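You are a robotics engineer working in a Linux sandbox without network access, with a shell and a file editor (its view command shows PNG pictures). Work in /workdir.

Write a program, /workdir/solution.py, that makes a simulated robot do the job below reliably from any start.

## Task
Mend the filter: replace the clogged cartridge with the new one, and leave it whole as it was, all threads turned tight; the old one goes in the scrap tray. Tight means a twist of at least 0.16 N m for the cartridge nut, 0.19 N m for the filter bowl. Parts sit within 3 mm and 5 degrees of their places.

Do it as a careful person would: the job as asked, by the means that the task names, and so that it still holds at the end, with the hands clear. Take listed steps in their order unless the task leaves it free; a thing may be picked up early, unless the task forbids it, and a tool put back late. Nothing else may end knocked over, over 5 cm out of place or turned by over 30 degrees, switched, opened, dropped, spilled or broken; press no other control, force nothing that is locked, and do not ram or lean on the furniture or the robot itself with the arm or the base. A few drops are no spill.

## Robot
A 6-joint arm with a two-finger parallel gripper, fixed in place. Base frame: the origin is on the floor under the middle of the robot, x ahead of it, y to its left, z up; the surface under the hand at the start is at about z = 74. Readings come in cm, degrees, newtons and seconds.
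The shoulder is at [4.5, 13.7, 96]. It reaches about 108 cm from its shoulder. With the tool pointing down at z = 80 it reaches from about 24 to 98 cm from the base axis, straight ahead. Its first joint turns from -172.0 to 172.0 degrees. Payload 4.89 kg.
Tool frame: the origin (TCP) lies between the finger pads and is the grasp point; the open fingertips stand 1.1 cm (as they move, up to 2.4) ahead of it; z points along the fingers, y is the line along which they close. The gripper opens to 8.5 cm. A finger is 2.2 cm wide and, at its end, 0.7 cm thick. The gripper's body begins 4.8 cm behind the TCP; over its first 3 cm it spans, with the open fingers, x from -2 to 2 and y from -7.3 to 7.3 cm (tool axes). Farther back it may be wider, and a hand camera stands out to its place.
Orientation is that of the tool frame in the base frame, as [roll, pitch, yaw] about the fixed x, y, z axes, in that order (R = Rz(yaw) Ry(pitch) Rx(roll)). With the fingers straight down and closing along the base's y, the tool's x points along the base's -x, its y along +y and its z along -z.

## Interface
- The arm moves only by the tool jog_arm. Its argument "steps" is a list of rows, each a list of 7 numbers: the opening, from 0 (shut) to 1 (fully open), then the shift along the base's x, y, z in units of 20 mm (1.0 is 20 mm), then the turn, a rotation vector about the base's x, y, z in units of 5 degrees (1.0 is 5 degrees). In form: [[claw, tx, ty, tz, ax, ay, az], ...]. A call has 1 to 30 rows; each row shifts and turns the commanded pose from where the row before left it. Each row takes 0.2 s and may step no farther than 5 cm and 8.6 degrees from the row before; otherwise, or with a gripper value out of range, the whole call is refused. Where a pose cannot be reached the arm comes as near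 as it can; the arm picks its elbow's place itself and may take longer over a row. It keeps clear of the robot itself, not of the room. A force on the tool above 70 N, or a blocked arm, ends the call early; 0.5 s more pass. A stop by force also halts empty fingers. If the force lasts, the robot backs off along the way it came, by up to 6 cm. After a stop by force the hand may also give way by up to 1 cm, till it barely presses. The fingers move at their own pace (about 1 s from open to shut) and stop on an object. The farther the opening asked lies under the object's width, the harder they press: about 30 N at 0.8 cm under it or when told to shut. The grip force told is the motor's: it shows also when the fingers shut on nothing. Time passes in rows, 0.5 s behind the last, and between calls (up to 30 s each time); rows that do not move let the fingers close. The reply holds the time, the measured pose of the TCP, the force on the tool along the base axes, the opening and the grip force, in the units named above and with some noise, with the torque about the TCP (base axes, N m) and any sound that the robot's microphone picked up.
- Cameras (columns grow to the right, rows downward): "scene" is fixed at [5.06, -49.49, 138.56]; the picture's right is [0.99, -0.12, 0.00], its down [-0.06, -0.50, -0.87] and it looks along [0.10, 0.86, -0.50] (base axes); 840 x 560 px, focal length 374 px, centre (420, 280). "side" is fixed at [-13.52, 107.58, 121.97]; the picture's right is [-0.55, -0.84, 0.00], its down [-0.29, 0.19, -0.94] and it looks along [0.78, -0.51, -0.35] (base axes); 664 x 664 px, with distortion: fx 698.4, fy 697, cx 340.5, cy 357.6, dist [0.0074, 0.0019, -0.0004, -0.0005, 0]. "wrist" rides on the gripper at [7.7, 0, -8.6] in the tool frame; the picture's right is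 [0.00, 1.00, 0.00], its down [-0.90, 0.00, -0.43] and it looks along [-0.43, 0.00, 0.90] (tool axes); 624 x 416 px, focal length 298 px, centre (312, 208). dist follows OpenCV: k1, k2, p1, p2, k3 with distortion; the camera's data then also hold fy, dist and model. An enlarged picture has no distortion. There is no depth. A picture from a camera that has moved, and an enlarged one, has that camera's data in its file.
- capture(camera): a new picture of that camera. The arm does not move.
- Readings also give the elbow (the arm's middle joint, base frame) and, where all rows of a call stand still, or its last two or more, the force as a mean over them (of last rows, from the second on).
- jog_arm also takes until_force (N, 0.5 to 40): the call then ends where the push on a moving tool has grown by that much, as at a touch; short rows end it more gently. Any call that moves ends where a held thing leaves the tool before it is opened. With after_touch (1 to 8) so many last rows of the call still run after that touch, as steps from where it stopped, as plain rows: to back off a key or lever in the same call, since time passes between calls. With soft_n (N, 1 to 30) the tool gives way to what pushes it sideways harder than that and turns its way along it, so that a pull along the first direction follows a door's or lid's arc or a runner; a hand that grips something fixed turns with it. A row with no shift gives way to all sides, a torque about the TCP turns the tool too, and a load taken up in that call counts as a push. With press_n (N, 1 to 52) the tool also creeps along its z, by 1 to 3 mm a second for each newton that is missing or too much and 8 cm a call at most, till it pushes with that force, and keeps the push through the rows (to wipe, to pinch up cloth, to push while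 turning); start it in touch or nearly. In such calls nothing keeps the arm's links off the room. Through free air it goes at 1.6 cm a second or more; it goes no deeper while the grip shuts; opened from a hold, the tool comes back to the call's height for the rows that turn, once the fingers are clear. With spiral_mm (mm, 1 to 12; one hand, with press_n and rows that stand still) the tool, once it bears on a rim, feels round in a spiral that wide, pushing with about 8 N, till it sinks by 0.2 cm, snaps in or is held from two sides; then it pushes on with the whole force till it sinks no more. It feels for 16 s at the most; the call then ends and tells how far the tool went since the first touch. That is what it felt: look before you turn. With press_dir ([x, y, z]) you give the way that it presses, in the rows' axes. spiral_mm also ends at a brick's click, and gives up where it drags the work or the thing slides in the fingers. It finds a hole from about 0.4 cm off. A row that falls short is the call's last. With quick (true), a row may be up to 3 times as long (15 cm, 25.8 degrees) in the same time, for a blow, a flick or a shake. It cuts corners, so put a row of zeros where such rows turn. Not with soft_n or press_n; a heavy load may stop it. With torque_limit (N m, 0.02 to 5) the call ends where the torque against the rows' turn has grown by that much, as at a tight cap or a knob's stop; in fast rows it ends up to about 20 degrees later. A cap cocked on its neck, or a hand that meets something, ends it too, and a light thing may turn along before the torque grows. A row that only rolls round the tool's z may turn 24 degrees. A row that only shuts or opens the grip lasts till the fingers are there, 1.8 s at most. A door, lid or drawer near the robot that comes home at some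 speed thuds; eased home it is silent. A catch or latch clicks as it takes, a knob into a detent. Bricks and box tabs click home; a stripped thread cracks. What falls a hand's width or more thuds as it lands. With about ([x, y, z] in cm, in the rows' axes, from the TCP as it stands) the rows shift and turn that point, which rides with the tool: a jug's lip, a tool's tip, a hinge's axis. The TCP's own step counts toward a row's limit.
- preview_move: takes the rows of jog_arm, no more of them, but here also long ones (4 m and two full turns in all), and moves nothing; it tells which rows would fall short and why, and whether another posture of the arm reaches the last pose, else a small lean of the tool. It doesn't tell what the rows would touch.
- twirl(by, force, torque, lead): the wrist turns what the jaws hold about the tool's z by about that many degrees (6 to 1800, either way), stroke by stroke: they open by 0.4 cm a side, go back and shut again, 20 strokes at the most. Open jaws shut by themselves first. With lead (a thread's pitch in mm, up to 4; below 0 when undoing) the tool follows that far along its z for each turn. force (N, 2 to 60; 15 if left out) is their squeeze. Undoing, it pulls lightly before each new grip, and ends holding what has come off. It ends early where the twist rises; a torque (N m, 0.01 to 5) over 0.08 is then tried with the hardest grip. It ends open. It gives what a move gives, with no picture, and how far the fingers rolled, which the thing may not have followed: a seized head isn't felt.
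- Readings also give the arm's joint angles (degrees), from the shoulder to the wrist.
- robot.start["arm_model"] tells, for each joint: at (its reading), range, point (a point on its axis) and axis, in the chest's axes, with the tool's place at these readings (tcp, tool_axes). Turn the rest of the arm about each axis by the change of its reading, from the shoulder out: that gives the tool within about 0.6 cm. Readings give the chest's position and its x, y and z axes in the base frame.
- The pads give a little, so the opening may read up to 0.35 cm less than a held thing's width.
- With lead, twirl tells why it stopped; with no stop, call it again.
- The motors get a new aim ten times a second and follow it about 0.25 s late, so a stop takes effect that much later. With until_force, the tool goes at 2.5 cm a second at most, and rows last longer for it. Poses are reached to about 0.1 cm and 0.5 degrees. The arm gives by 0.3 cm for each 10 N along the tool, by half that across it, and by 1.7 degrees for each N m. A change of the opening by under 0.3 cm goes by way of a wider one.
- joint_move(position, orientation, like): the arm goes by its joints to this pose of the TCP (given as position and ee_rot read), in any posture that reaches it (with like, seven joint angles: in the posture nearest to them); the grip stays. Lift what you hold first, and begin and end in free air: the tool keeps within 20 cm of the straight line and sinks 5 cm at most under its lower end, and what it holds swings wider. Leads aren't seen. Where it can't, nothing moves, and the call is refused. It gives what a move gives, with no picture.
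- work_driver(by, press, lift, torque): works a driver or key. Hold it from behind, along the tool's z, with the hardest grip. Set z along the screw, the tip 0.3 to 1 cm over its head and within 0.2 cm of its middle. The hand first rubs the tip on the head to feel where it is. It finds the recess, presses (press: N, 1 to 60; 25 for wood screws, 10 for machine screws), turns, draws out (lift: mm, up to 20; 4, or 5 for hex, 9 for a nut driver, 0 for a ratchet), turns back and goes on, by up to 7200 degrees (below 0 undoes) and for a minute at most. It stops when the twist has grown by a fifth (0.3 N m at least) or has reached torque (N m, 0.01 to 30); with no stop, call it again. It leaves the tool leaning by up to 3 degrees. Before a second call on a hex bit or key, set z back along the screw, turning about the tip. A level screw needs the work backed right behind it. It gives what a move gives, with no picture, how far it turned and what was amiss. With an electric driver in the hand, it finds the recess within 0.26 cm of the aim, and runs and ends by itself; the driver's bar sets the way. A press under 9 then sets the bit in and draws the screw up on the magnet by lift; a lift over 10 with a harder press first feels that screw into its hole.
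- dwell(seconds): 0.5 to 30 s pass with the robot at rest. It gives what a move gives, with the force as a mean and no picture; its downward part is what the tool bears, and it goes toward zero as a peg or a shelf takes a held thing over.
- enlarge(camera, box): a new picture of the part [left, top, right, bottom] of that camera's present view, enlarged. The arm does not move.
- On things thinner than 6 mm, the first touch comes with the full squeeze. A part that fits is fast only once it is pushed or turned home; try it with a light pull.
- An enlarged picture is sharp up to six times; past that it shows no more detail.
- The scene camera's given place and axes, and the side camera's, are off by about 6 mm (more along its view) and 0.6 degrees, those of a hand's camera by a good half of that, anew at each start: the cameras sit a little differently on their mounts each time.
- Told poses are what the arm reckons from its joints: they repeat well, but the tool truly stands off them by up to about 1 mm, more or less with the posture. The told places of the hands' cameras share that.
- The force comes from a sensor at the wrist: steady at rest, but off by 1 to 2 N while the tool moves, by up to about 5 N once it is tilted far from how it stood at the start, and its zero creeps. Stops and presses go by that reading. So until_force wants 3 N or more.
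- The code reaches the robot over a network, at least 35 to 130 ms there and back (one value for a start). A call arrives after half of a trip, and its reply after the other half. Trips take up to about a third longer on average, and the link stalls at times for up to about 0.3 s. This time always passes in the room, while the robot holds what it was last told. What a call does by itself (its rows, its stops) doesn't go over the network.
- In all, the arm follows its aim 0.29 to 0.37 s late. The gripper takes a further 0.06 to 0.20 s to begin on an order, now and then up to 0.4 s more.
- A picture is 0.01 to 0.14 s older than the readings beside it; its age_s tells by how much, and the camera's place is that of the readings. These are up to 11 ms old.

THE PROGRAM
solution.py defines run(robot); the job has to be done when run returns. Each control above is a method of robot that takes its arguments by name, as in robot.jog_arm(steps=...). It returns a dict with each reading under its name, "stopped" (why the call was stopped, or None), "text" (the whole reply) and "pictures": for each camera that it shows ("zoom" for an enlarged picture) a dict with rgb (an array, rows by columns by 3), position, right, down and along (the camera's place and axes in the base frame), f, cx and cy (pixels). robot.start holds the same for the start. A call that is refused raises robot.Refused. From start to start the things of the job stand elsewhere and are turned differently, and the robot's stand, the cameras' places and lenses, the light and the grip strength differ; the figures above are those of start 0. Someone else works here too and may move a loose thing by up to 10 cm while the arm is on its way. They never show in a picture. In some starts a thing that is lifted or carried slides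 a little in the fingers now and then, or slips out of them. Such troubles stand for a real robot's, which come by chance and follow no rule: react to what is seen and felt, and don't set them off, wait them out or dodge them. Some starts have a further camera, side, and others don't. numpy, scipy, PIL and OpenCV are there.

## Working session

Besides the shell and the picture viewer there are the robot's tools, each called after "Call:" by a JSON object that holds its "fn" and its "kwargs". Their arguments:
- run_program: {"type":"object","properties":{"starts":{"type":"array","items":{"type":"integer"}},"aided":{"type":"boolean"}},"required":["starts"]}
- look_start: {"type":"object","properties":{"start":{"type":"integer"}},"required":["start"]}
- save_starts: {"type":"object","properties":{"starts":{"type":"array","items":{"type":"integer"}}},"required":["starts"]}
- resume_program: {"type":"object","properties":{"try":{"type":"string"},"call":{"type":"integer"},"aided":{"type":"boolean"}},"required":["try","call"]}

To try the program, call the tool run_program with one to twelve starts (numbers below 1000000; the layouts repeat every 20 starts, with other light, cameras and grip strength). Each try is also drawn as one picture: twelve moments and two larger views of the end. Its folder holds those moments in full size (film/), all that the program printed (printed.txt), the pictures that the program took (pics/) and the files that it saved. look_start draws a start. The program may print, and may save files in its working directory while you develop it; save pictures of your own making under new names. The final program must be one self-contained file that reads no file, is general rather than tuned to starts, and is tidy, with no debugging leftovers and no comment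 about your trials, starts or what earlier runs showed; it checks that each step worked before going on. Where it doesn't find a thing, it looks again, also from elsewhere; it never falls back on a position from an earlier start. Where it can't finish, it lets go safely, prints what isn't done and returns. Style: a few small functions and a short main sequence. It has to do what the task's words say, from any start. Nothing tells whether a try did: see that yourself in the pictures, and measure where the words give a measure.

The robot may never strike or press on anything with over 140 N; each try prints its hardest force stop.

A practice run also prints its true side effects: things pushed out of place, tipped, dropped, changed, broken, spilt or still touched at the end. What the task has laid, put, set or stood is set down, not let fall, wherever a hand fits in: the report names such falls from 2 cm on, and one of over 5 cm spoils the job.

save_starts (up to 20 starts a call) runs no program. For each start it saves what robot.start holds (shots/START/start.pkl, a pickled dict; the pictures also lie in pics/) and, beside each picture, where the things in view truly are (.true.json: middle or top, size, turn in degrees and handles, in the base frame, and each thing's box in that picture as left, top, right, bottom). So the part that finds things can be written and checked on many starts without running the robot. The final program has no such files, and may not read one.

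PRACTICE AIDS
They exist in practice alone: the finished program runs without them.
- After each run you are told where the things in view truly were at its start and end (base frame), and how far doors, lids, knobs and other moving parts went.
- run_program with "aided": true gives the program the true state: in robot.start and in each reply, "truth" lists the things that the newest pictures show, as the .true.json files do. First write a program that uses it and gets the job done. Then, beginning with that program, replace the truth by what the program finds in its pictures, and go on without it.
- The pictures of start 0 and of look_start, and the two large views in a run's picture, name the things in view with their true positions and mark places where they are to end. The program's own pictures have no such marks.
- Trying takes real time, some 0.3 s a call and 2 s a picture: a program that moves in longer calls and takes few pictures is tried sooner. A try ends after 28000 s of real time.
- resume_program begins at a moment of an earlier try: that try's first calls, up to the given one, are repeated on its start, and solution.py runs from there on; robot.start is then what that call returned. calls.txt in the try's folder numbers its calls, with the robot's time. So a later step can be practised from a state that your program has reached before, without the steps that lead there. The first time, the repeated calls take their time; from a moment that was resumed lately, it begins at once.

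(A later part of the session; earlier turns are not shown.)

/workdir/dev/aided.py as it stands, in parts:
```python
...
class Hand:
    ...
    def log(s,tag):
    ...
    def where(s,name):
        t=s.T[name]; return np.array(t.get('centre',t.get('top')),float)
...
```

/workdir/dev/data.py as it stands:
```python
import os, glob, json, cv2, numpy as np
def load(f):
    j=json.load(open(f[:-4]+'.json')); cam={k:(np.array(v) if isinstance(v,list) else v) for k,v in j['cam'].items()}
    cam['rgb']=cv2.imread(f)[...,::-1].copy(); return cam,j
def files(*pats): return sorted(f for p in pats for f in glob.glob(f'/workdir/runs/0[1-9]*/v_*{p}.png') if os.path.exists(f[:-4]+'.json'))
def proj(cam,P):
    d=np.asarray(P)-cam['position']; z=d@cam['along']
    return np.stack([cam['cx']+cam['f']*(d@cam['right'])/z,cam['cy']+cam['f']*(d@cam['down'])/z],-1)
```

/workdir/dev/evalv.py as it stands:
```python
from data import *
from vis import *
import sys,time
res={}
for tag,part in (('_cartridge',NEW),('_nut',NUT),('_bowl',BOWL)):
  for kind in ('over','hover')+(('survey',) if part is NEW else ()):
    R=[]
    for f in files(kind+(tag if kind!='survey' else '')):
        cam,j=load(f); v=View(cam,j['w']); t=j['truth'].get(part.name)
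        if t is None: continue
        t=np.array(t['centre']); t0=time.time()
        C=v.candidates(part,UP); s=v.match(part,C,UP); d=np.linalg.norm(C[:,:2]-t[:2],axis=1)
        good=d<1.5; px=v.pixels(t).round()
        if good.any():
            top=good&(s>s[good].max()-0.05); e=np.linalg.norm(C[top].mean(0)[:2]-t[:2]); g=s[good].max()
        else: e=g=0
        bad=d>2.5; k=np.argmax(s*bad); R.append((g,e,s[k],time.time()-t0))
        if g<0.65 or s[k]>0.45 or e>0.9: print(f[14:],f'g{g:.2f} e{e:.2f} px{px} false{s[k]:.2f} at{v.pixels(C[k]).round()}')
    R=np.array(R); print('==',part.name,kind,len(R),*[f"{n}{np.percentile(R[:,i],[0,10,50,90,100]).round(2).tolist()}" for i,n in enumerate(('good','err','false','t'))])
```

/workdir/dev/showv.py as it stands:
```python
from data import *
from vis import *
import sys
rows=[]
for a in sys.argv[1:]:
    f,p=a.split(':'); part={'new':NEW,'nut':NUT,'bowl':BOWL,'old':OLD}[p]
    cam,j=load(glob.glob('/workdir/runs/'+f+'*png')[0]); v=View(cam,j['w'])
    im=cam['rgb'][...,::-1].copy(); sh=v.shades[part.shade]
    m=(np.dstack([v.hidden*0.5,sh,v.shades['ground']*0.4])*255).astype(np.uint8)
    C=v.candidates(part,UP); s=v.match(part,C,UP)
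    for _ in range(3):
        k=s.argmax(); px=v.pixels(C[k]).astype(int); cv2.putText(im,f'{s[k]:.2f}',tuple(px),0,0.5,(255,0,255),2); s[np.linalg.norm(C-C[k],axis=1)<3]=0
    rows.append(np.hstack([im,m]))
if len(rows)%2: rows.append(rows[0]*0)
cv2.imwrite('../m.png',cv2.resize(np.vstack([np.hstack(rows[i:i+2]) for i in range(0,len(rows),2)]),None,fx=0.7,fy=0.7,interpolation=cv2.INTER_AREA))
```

View /workdir/m.png

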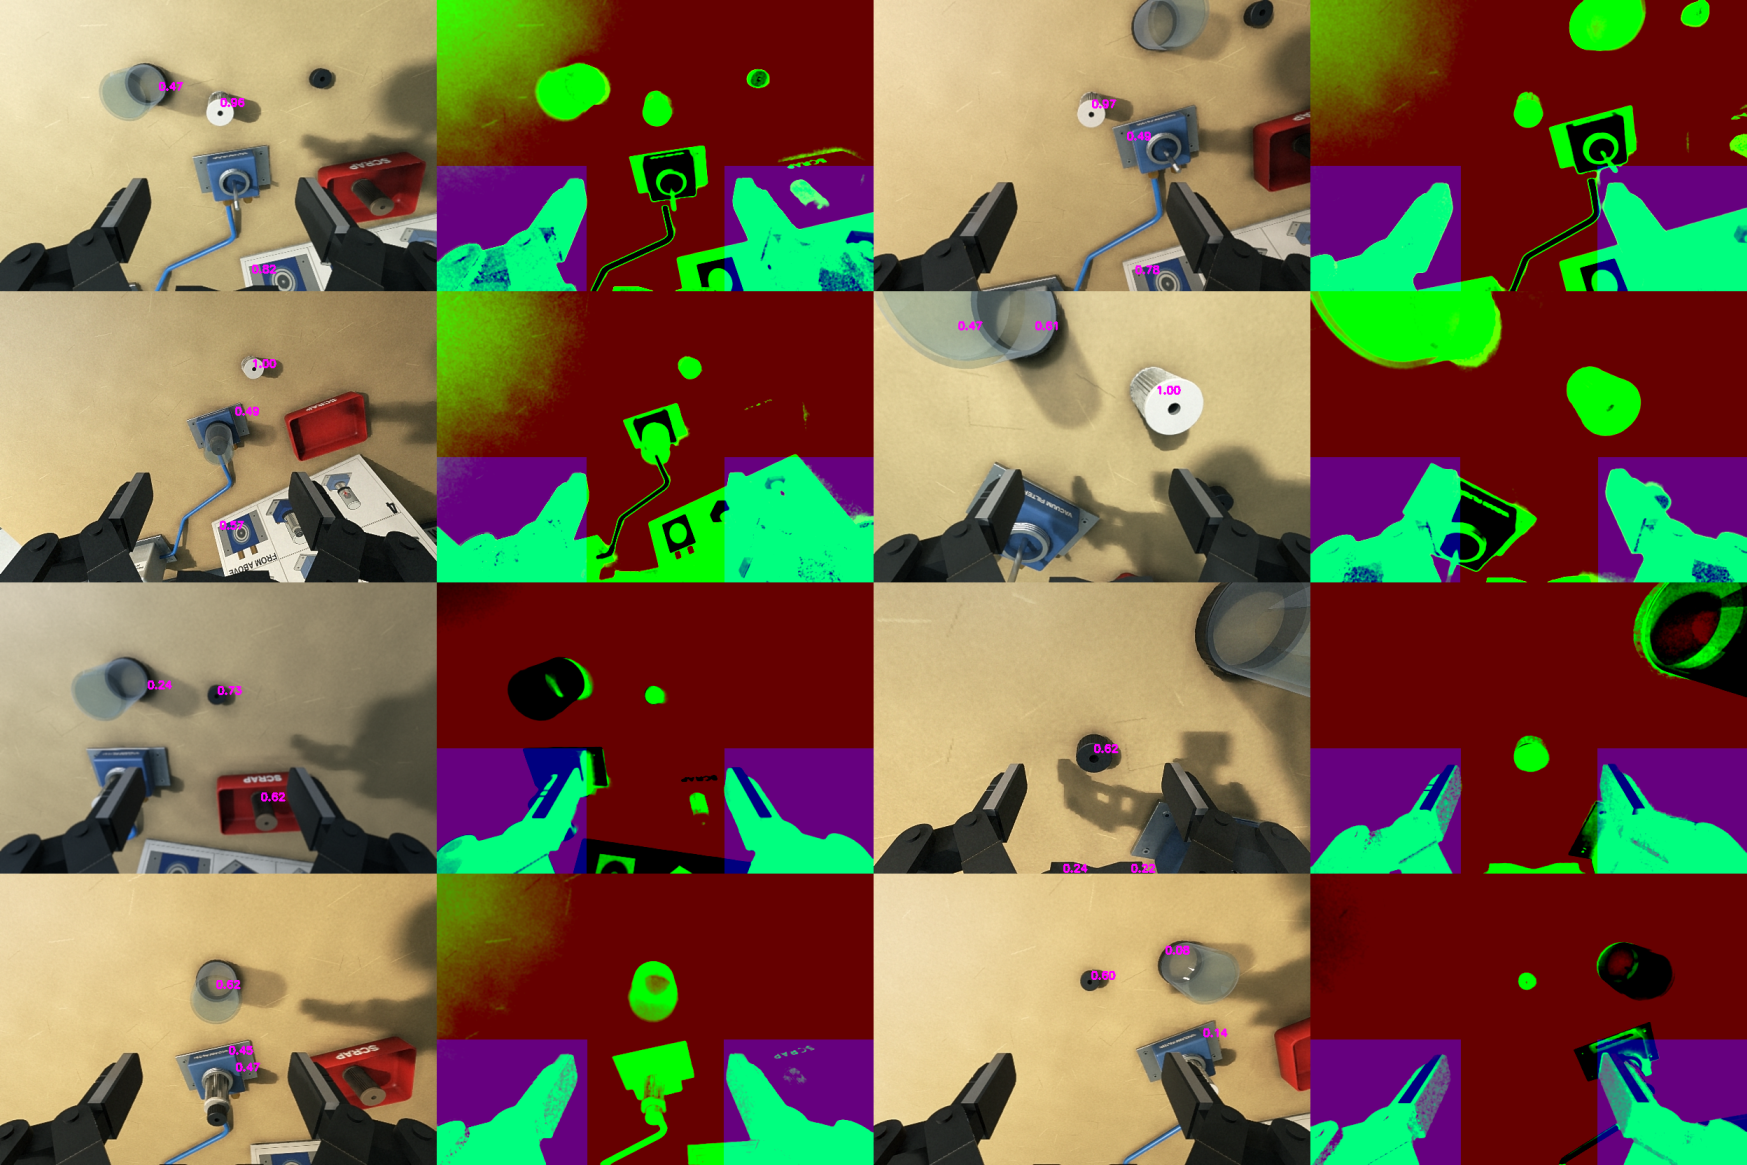

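```bash
cd /workdir/dev && cat > vis.py <<'E'
from collections import namedtuple
import cv2, numpy as np
BENCH = 74.0
UP = np.array([0.0, 0.0, 1.0])
Part = namedtuple('Part', 'name pale width height grip seat pitch turns twist')
BOWL = Part('filter bowl', True, 5.5, 8.8, 6.3, 3.4, 0.2, 3, 0.35)
NUT = Part('cartridge nut', False, 2.45, 1.8, 2.55, 8.9, 0.1, 6, 0.3)
OLD = Part('clogged cartridge', False, 3.4, 5.5, 4.7, 3.4, 0, 0, 0)
NEW = OLD._replace(name='new cartridge', pale=True)
def heading(degrees):
    angle = np.radians(degrees)
    return np.stack([np.cos(angle), np.sin(angle)], -1)
def ramp(values, none, full):
    return np.clip((values - none) / (full - none), 0, 1)
def bench_warmth(warmth):
    local = np.median(warmth[warmth > 0.15])
    for _ in range(6):
        wood = (abs(warmth - local) < 0.07) + 1e-3
        local = cv2.blur(np.where(wood > 1, warmth, local) * wood, (91, 91)) / cv2.blur(wood, (91, 91))
    return np.maximum(local, 0.12)
class View:
    def __init__(self, picture, opening=None):
        self.eye = np.array(picture['position'], float)
        self.axes = np.array([picture[k] for k in ('right', 'down', 'along')], float)
        self.focal, self.centre = picture['f'], np.array([picture['cx'], picture['cy']])
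        level = np.log(cv2.GaussianBlur(picture['rgb'].astype(np.float32), (0, 0), 0.8) + 4)
        red, green, blue = level.transpose(2, 0, 1)
        cool = 1 - (red - blue) / bench_warmth(red - blue)
        light = green - np.median(green[abs(cool) < 0.2])
        self.cool, self.light = cool, light
        self.red = ramp(red - green, 0.5, 0.9)
        self.blue = ramp(blue - red, 0.3, 0.6) * ramp(light, -2.2, -1.8)
        self.solid = ramp(cool + 0.6 * ramp(light, -0.9, -1.4) , 0.25, 0.45) * (1 - self.red)
        self.pale = ramp(cool, 0.3, 0.5) * ramp(light, -1.1, -0.9) * (1 - self.blue)
        self.hidden = np.zeros(cool.shape, bool)
        if opening is not None:
            rows, columns = np.indices(cool.shape)
            self.hidden = (rows > 236) & (abs(columns - self.centre[0]) > opening * 11.5) | (rows > 400)
    def pixels(self, points):
        local = (points - self.eye) @ self.axes.T
        return self.centre + self.focal * local[..., :2] / local[..., 2:]
    def ground(self, pixels, z):
        rays = np.c_[(pixels - self.centre) / self.focal, np.ones(len(pixels))] @ self.axes
        return self.eye + rays * (z - self.eye[2]) / rays[:, 2:]
    def sample(self, shade, pixels):
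        image = np.pad(np.where(self.hidden, np.nan, shade), 1, constant_values=np.nan)
        column, row = np.moveaxis(np.clip(pixels.round() + 1, 0, np.array(image.shape[::-1]) - 1).astype(int), -1, 0)
        return image[row, column]
    def boxes(self, shade, size):
        mask = cv2.morphologyEx((shade > 0.5).astype(np.uint8), cv2.MORPH_CLOSE, np.ones((3, 3)))
        for contour in cv2.findContours(mask, cv2.RETR_EXTERNAL, cv2.CHAIN_APPROX_NONE)[0]:
            corners = self.ground(contour[:, 0], BENCH + 1.8)[:, :2].astype(np.float32)
            centre, sides, angle = cv2.minAreaRect(corners)
            if np.allclose(sorted(sides), size, atol=3):
                yield np.array(centre), sides, angle
    def match(self, part, centres, axis):
        """How well the part's outline fits the picture, for each of these centres."""
        spokes = heading(np.arange(0, 360, 15))
        across = np.linalg.svd([axis])[2][1:]
        rim = spokes @ across * part.width / 2
        hull = np.r_[rim + axis * part.height / 2, rim - axis * part.height / 2]
        middles = self.pixels(centres)[:, None]
        support = ((self.pixels(centres[:, None] + hull) - middles) @ spokes.T).max(1)
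        radii = (support[:, None] / np.maximum(spokes @ spokes.T, 1e-6)).min(2)[..., None]
        core, edge, beyond = (middles + spokes * (radii * k + pad) for k, pad in ((0.5, 0), (0.9, -1), (1.1, 2)))
        fits = self.sample(self.solid, edge) * (1 - self.sample(self.solid, beyond))
        fit = np.nansum(fits, 1) / np.maximum(np.isfinite(fits).sum(1), 0.8 * len(spokes))
        filled = ramp(np.nan_to_num(self.sample(self.solid, core), nan=0.7).mean(1), 0.3, 0.7)
        pale = ramp(np.nan_to_num(self.sample(self.pale, core)).mean(1), 0.1, 0.3)
        return fit * filled * (pale if part.pale else 1 - pale)
    def candidates(self, part, axis):
        pixels = np.argwhere((cv2.blur(self.solid,(9,9)) * ~self.hidden)[::2, ::2] > 0.5)[:, ::-1] * 2
        return self.ground(pixels, BENCH + (part.height if axis[2] else part.width) / 2)
E
sed -i 's/sh=v.shades\[part.shade\]/sh=v.solid/; s/v.shades\[.ground.\]\*0.4/v.pale/' showv.py
sed -i 's/if g<0.65 or s\[k\]>0.45 or e>0.9/if g<0.7 or s[k]>0.58 or e>0.9/' evalv.py; python evalv.py
```

```text
016_start2/v_138_over_cartridge.png g0.87 e0.15 px[312. 162.] false0.62 at[462.   4.]
016_start3/v_138_over_cartridge.png g1.00 e0.45 px[313. 169.] false0.59 at[522. 206.]
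016_start5/v_137_over_cartridge.png g0.96 e0.69 px[313. 169.] false0.63 at[288.  36.]
016_start7/v_134_over_cartridge.png g0.91 e0.08 px[312. 159.] false0.58 at[402. 344.]
016_start7/v_136_over_cartridge.png g1.00 e0.17 px[313. 166.] false0.60 at[240. 368.]
017_start33/v_136_over_cartridge.png g0.63 e0.47 px[313. 155.] false0.49 at[260. 300.]
017_start9/v_139_hover_cartridge.png g1.00 e0.38 px[402. 156.] false0.58 at[228.  56.]
== new cartridge over 44 good[0.63, 0.81, 1.0, 1.0, 1.0] err[0.02, 0.09, 0.34, 0.52, 0.75] false[0.21, 0.29, 0.47, 0.58, 0.63] t[0.02, 0.03, 0.07, 0.11, 0.17]
017_start9/v_139_hover_cartridge.png g1.00 e0.38 px[402. 156.] false0.58 at[228.  56.]
== new cartridge hover 13 good[0.79, 0.93, 1.0, 1.0, 1.0] err[0.08, 0.12, 0.35, 0.46, 0.75] false[0.21, 0.25, 0.33, 0.51, 0.58] t[0.02, 0.02, 0.05, 0.11, 0.2]
016_start13/v_003_survey.png g0.43 e0.62 px[319. 251.] false0.54 at[292. 322.]
016_start13/v_005_survey.png g0.47 e0.50 px[320. 254.] false0.54 at[290. 334.]
016_start2/v_003_survey.png g0.68 e0.62 px[230. 294.] false0.49 at[332. 224.]
016_start2/v_005_survey.png g0.00 e1.02 px[211. 270.] false0.51 at[338. 178.]
016_start3/v_005_survey.png g0.87 e0.92 px[169. 136.] false0.47 at[334. 298.]
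016_start5/v_003_survey.png g0.65 e0.74 px[298. 233.] false0.48 at[314. 354.]
016_start6/v_003_survey.png g0.19 e1.13 px[212. 245.] false0.50 at[332. 356.]
016_start7/v_005_survey.png g0.65 e0.25 px[204. 224.] false0.52 at[338. 180.]
017_start14/v_003_survey.png g0.00 e0.00 px[207. 256.] false0.51 at[354. 324.]
017_start18/v_003_survey.png g0.65 e0.85 px[170. 188.] false0.50 at[320. 324.]
017_start18/v_005_survey.png g0.63 e0.67 px[142. 175.] false0.54 at[338. 180.]
017_start22/v_005_survey.png g0.00 e0.99 px[211. 269.] false0.49 at[356. 314.]
017_start33/v_003_survey.png g0.41 e0.31 px[320. 251.] false0.54 at[290. 322.]
017_start33/v_005_survey.png g0.36 e0.45 px[321. 254.] false0.54 at[288. 334.]
== new cartridge survey 42 good[0.0, 0.37, 0.84, 1.0, 1.0] err[0.0, 0.17, 0.5, 0.87, 1.13] false[0.47, 0.49, 0.5, 0.54, 0.54] t[0.04, 0.04, 0.06, 0.07, 0.11]
016_start3/v_156_over_nut.png g0.81 e0.43 px[312. 156.] false0.71 at[372. 310.]
016_start3/v_158_over_nut.png g0.99 e0.54 px[311. 162.] false0.69 at[240. 322.]
016_start5/v_155_over_nut.png g0.93 e0.66 px[313. 155.] false0.67 at[378. 296.]
016_start5/v_157_over_nut.png g1.00 e0.74 px[313. 162.] false0.62 at[254. 314.]
017_start16/v_158_over_nut.png g0.88 e0.33 px[311. 150.] false0.62 at[362. 308.]
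017_start17/v_165_over_nut.png g0.96 e0.14 px[312. 152.] false0.61 at[372. 300.]
017_start9/v_166_over_nut.png g0.82 e0.40 px[312. 152.] false0.69 at[368. 306.]
== cartridge nut over 34 good[0.73, 0.81, 0.93, 1.0, 1.0] err[0.09, 0.13, 0.35, 0.51, 0.74] false[0.01, 0.03, 0.39, 0.66, 0.71] t[0.01, 0.01, 0.03, 0.07, 0.11]
== cartridge nut hover 10 good[0.88, 0.91, 0.98, 1.0, 1.0] err[0.13, 0.16, 0.33, 0.42, 0.55] false[0.01, 0.01, 0.04, 0.26, 0.26] t[0.01, 0.01, 0.01, 0.06, 0.09]
017_start12/v_219_hover_bowl.png g0.69 e0.40 px[312. 208.] false0.42 at[302. 384.]
== filter bowl over 34 good[0.69, 0.94, 1.0, 1.0, 1.0] err[0.02, 0.11, 0.23, 0.54, 0.62] false[0.29, 0.32, 0.42, 0.45, 0.47] t[0.02, 0.03, 0.04, 0.05, 0.08]
017_start12/v_219_hover_bowl.png g0.69 e0.40 px[312. 208.] false0.42 at[302. 384.]
== filter bowl hover 10 good[0.69, 0.92, 0.98, 1.0, 1.0] err[0.02, 0.06, 0.18, 0.46, 0.59] false[0.29, 0.29, 0.33, 0.39, 0.42] t[0.04, 0.04, 0.05, 0.06, 0.07]
```

```bash
cd /workdir/dev && cat > showb.py <<'E'
from data import *
from vis import *
rows=[]
for f in files('005_survey')[:20]:
    cam,j=load(f); v=View(cam,j['w']); c=v.pixels(np.array(j['truth']['filter bowl']['centre'])).astype(int)
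    sl=np.s_[c[1]-70:c[1]+70,c[0]-60:c[0]+60]
    rows.append(np.hstack([cam['rgb'][...,::-1][sl],(np.dstack([v.blue,v.solid*0.5,ramp(v.light,-0.8,-1.1)])*255).astype(np.uint8)[sl]]))
cv2.imwrite('../m.png',cv2.resize(np.vstack([np.hstack(rows[i:i+5]) for i in range(0,20,5)]),None,fx=1.4,fy=1.4,interpolation=cv2.INTER_CUBIC))
E
python showb.py
```

```text
(no output)
```

View /workdir/m.png

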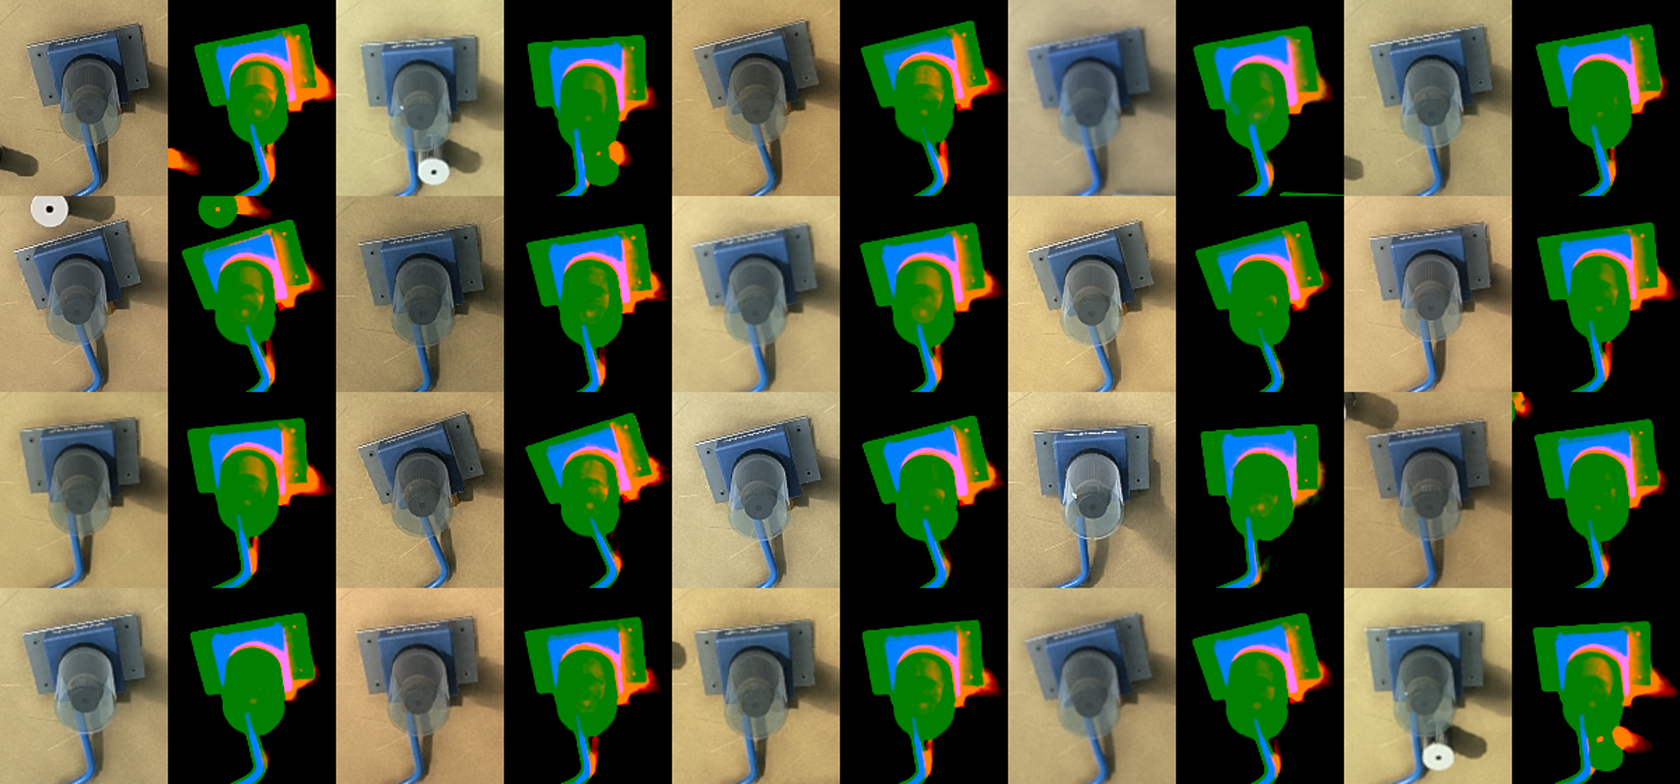

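```bash
cd /workdir/dev && cat > evalb.py <<'E'
from data import *
from vis import *
import pickle
for kind in ('003_survey','survey','filter','held_cartridge'):
    B=[];T=[];miss=[0,0];false=[]
    for f in files(kind):
        cam,j=load(f); v=View(cam,j['w']); F=np.array(j['truth']['filter bowl']['centre'][:2]); u=F/np.linalg.norm(F); R=np.array([u,[-u[1],u[0]]]); tr=np.array(j['truth']['scrap']['top'][:2])
        if kind!='held_cartridge':
            ok=False
            for c,s,a in v.boxes(v.blue,(6.5,7)):
                ring=np.nanmean(v.sample(v.solid,v.pixels(np.c_[c+8*heading(np.arange(0,360,10)),[74]*36])))
                if np.linalg.norm(c-F)<3: B.append([*(R@(c-F)),*sorted(s),ring]); ok=True
                else: false.append(round(ring,2))
            miss[0]+=not ok
        elif np.linalg.norm(np.array(j['position'][:2])-tr)>3: continue
        ok=False
        for c,s,a in v.boxes(v.red,(11,15)):
            T.append([*(R@(c-tr)),*sorted(s),((a+(90 if s[0]>s[1] else 0))%180)]); ok=True
        miss[1]+=not ok
    print(kind,'miss',miss,'false ring',min(false) if false else None)
    for n,A in (('block',B),('tray',T)):
        if A: print('  ',n,len(A),np.percentile(A,[0,50,100],axis=0).T.round(2).tolist())
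for s in range(20):
    d=pickle.load(open(f'../shots/{s}/start.pkl','rb')); tr=[t for t in json.load(open(f'../shots/{s}/pics/000_scene.true.json'))['things'] if t['name']=='scrap']
    out=[]
    for k in ('scene','side','wrist'):
        v=View(d['pictures'][k]); px=np.argwhere(v.red>0.9)[:,::-1]
        out.append((len(px),np.median(v.ground(px,75.8),0)[:2].round(0).tolist() if len(px) else None))
    print(s,tr[0]['top'][:2] if tr else None,out)
E
python evalb.py
```

```text
003_survey miss [0, 0] false ring 0.62
   block 21 [[-0.32, 0.23, 0.72], [-0.9, -0.18, 0.36], [7.26, 7.66, 8.09], [7.44, 7.93, 8.49], [0.09, 0.15, 0.25]]
   tray 21 [[-0.34, 0.2, 1.07], [-0.39, 0.37, 0.98], [12.43, 12.65, 13.58], [15.52, 15.99, 16.34], [47.44, 47.9, 48.44]]
survey miss [0, 0] false ring 0.33
   block 42 [[-0.32, 0.24, 0.75], [-0.9, -0.16, 0.36], [7.26, 7.65, 8.09], [7.44, 7.87, 8.49], [0.09, 0.16, 0.25]]
   tray 42 [[-0.34, 0.28, 1.07], [-0.39, 0.4, 1.05], [12.39, 12.66, 13.58], [15.52, 16.12, 16.63], [47.1, 47.88, 48.44]]
filter miss [0, 0] false ring 0.73
   block 21 [[-0.36, 0.21, 0.69], [-0.7, -0.09, 0.36], [6.59, 7.58, 7.9], [7.61, 7.85, 8.07], [0.11, 0.15, 0.25]]
   tray 21 [[-0.13, 0.49, 0.92], [-0.42, 0.45, 1.23], [12.16, 12.53, 12.86], [15.44, 17.01, 17.58], [47.23, 47.72, 48.75]]
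held_cartridge miss [0, 0] false ring None
   tray 20 [[-0.02, 0.5, 0.88], [-0.3, 0.18, 0.59], [11.64, 11.89, 12.28], [15.66, 16.09, 16.53], [47.46, 47.99, 48.48]]
0 [52.3, 76.4] [(605, [55.0, 82.0]), (7628, [53.0, 77.0]), (0, None)]
1 [52.3, 62.2] [(699, [53.0, 68.0]), (9058, [51.0, 64.0]), (0, None)]
2 [59.4, 62.2] [(5338, [61.0, 63.0]), (1918, [56.0, 66.0]), (0, None)]
3 [55.9, 65.8] [(792, [56.0, 67.0]), (4828, [56.0, 64.0]), (0, None)]
4 [55.8, 65.8] [(1425, [56.0, 65.0]), (3777, [54.0, 68.0]), (0, None)]
5 [66.5, 62.2] [(826, [68.0, 62.0]), (7110, [67.0, 63.0]), (617, [69.0, 56.0])]
6 [59.4, 69.3] [(620, [59.0, 71.0]), (4779, [57.0, 73.0]), (8325, [59.0, 71.0])]
7 [52.3, 62.2] [(793, [54.0, 64.0]), (3439, [55.0, 60.0]), (5762, [55.0, 59.0])]
8 [52.3, 55.2] [(1312, [52.0, 56.0]), (12100, [52.0, 55.0]), (770, [55.0, 48.0])]
9 [48.8, 65.8] [(807, [50.0, 66.0]), (6419, [50.0, 66.0]), (5087, [48.0, 67.0])]
10 [45.3, 62.2] [(843, [45.0, 62.0]), (8148, [45.0, 63.0]), (5536, [45.0, 63.0])]
11 [55.8, 72.9] [(642, [55.0, 75.0]), (6889, [56.0, 73.0]), (0, None)]
12 None [(817, [60.0, 55.0]), (1892, [60.0, 57.0]), (0, None)]
13 [45.3, 69.3] [(2829, [46.0, 69.0]), (2225, [43.0, 69.0]), (10, [47.0, 59.0])]
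14 [59.4, 62.2] [(887, [62.0, 67.0]), (3809, [58.0, 63.0]), (6648, [59.0, 63.0])]
15 [45.3, 69.3] [(4505, [46.0, 70.0]), (6584, [46.0, 69.0]), (6578, [46.0, 68.0])]
16 [45.3, 62.2] [(1070, [46.0, 62.0]), (1540, [43.0, 65.0]), (3701, [46.0, 63.0])]
17 [55.8, 65.8] [(637, [55.0, 69.0]), (1392, [54.0, 62.0]), (5500, [55.0, 66.0])]
18 [48.8, 65.8] [(984, [49.0, 68.0]), (2263, [52.0, 67.0]), (3883, [50.0, 64.0])]
19 [55.9, 72.8] [(853, [59.0, 76.0]), (5755, [55.0, 74.0]), (6242, [56.0, 74.0])]/workdir/dev/evalb.py:11: RuntimeWarning: Mean of empty slice
  ring=np.nanmean(v.sample(v.solid,v.pixels(np.c_[c+8*heading(np.arange(0,360,10)),[74]*36])))
```

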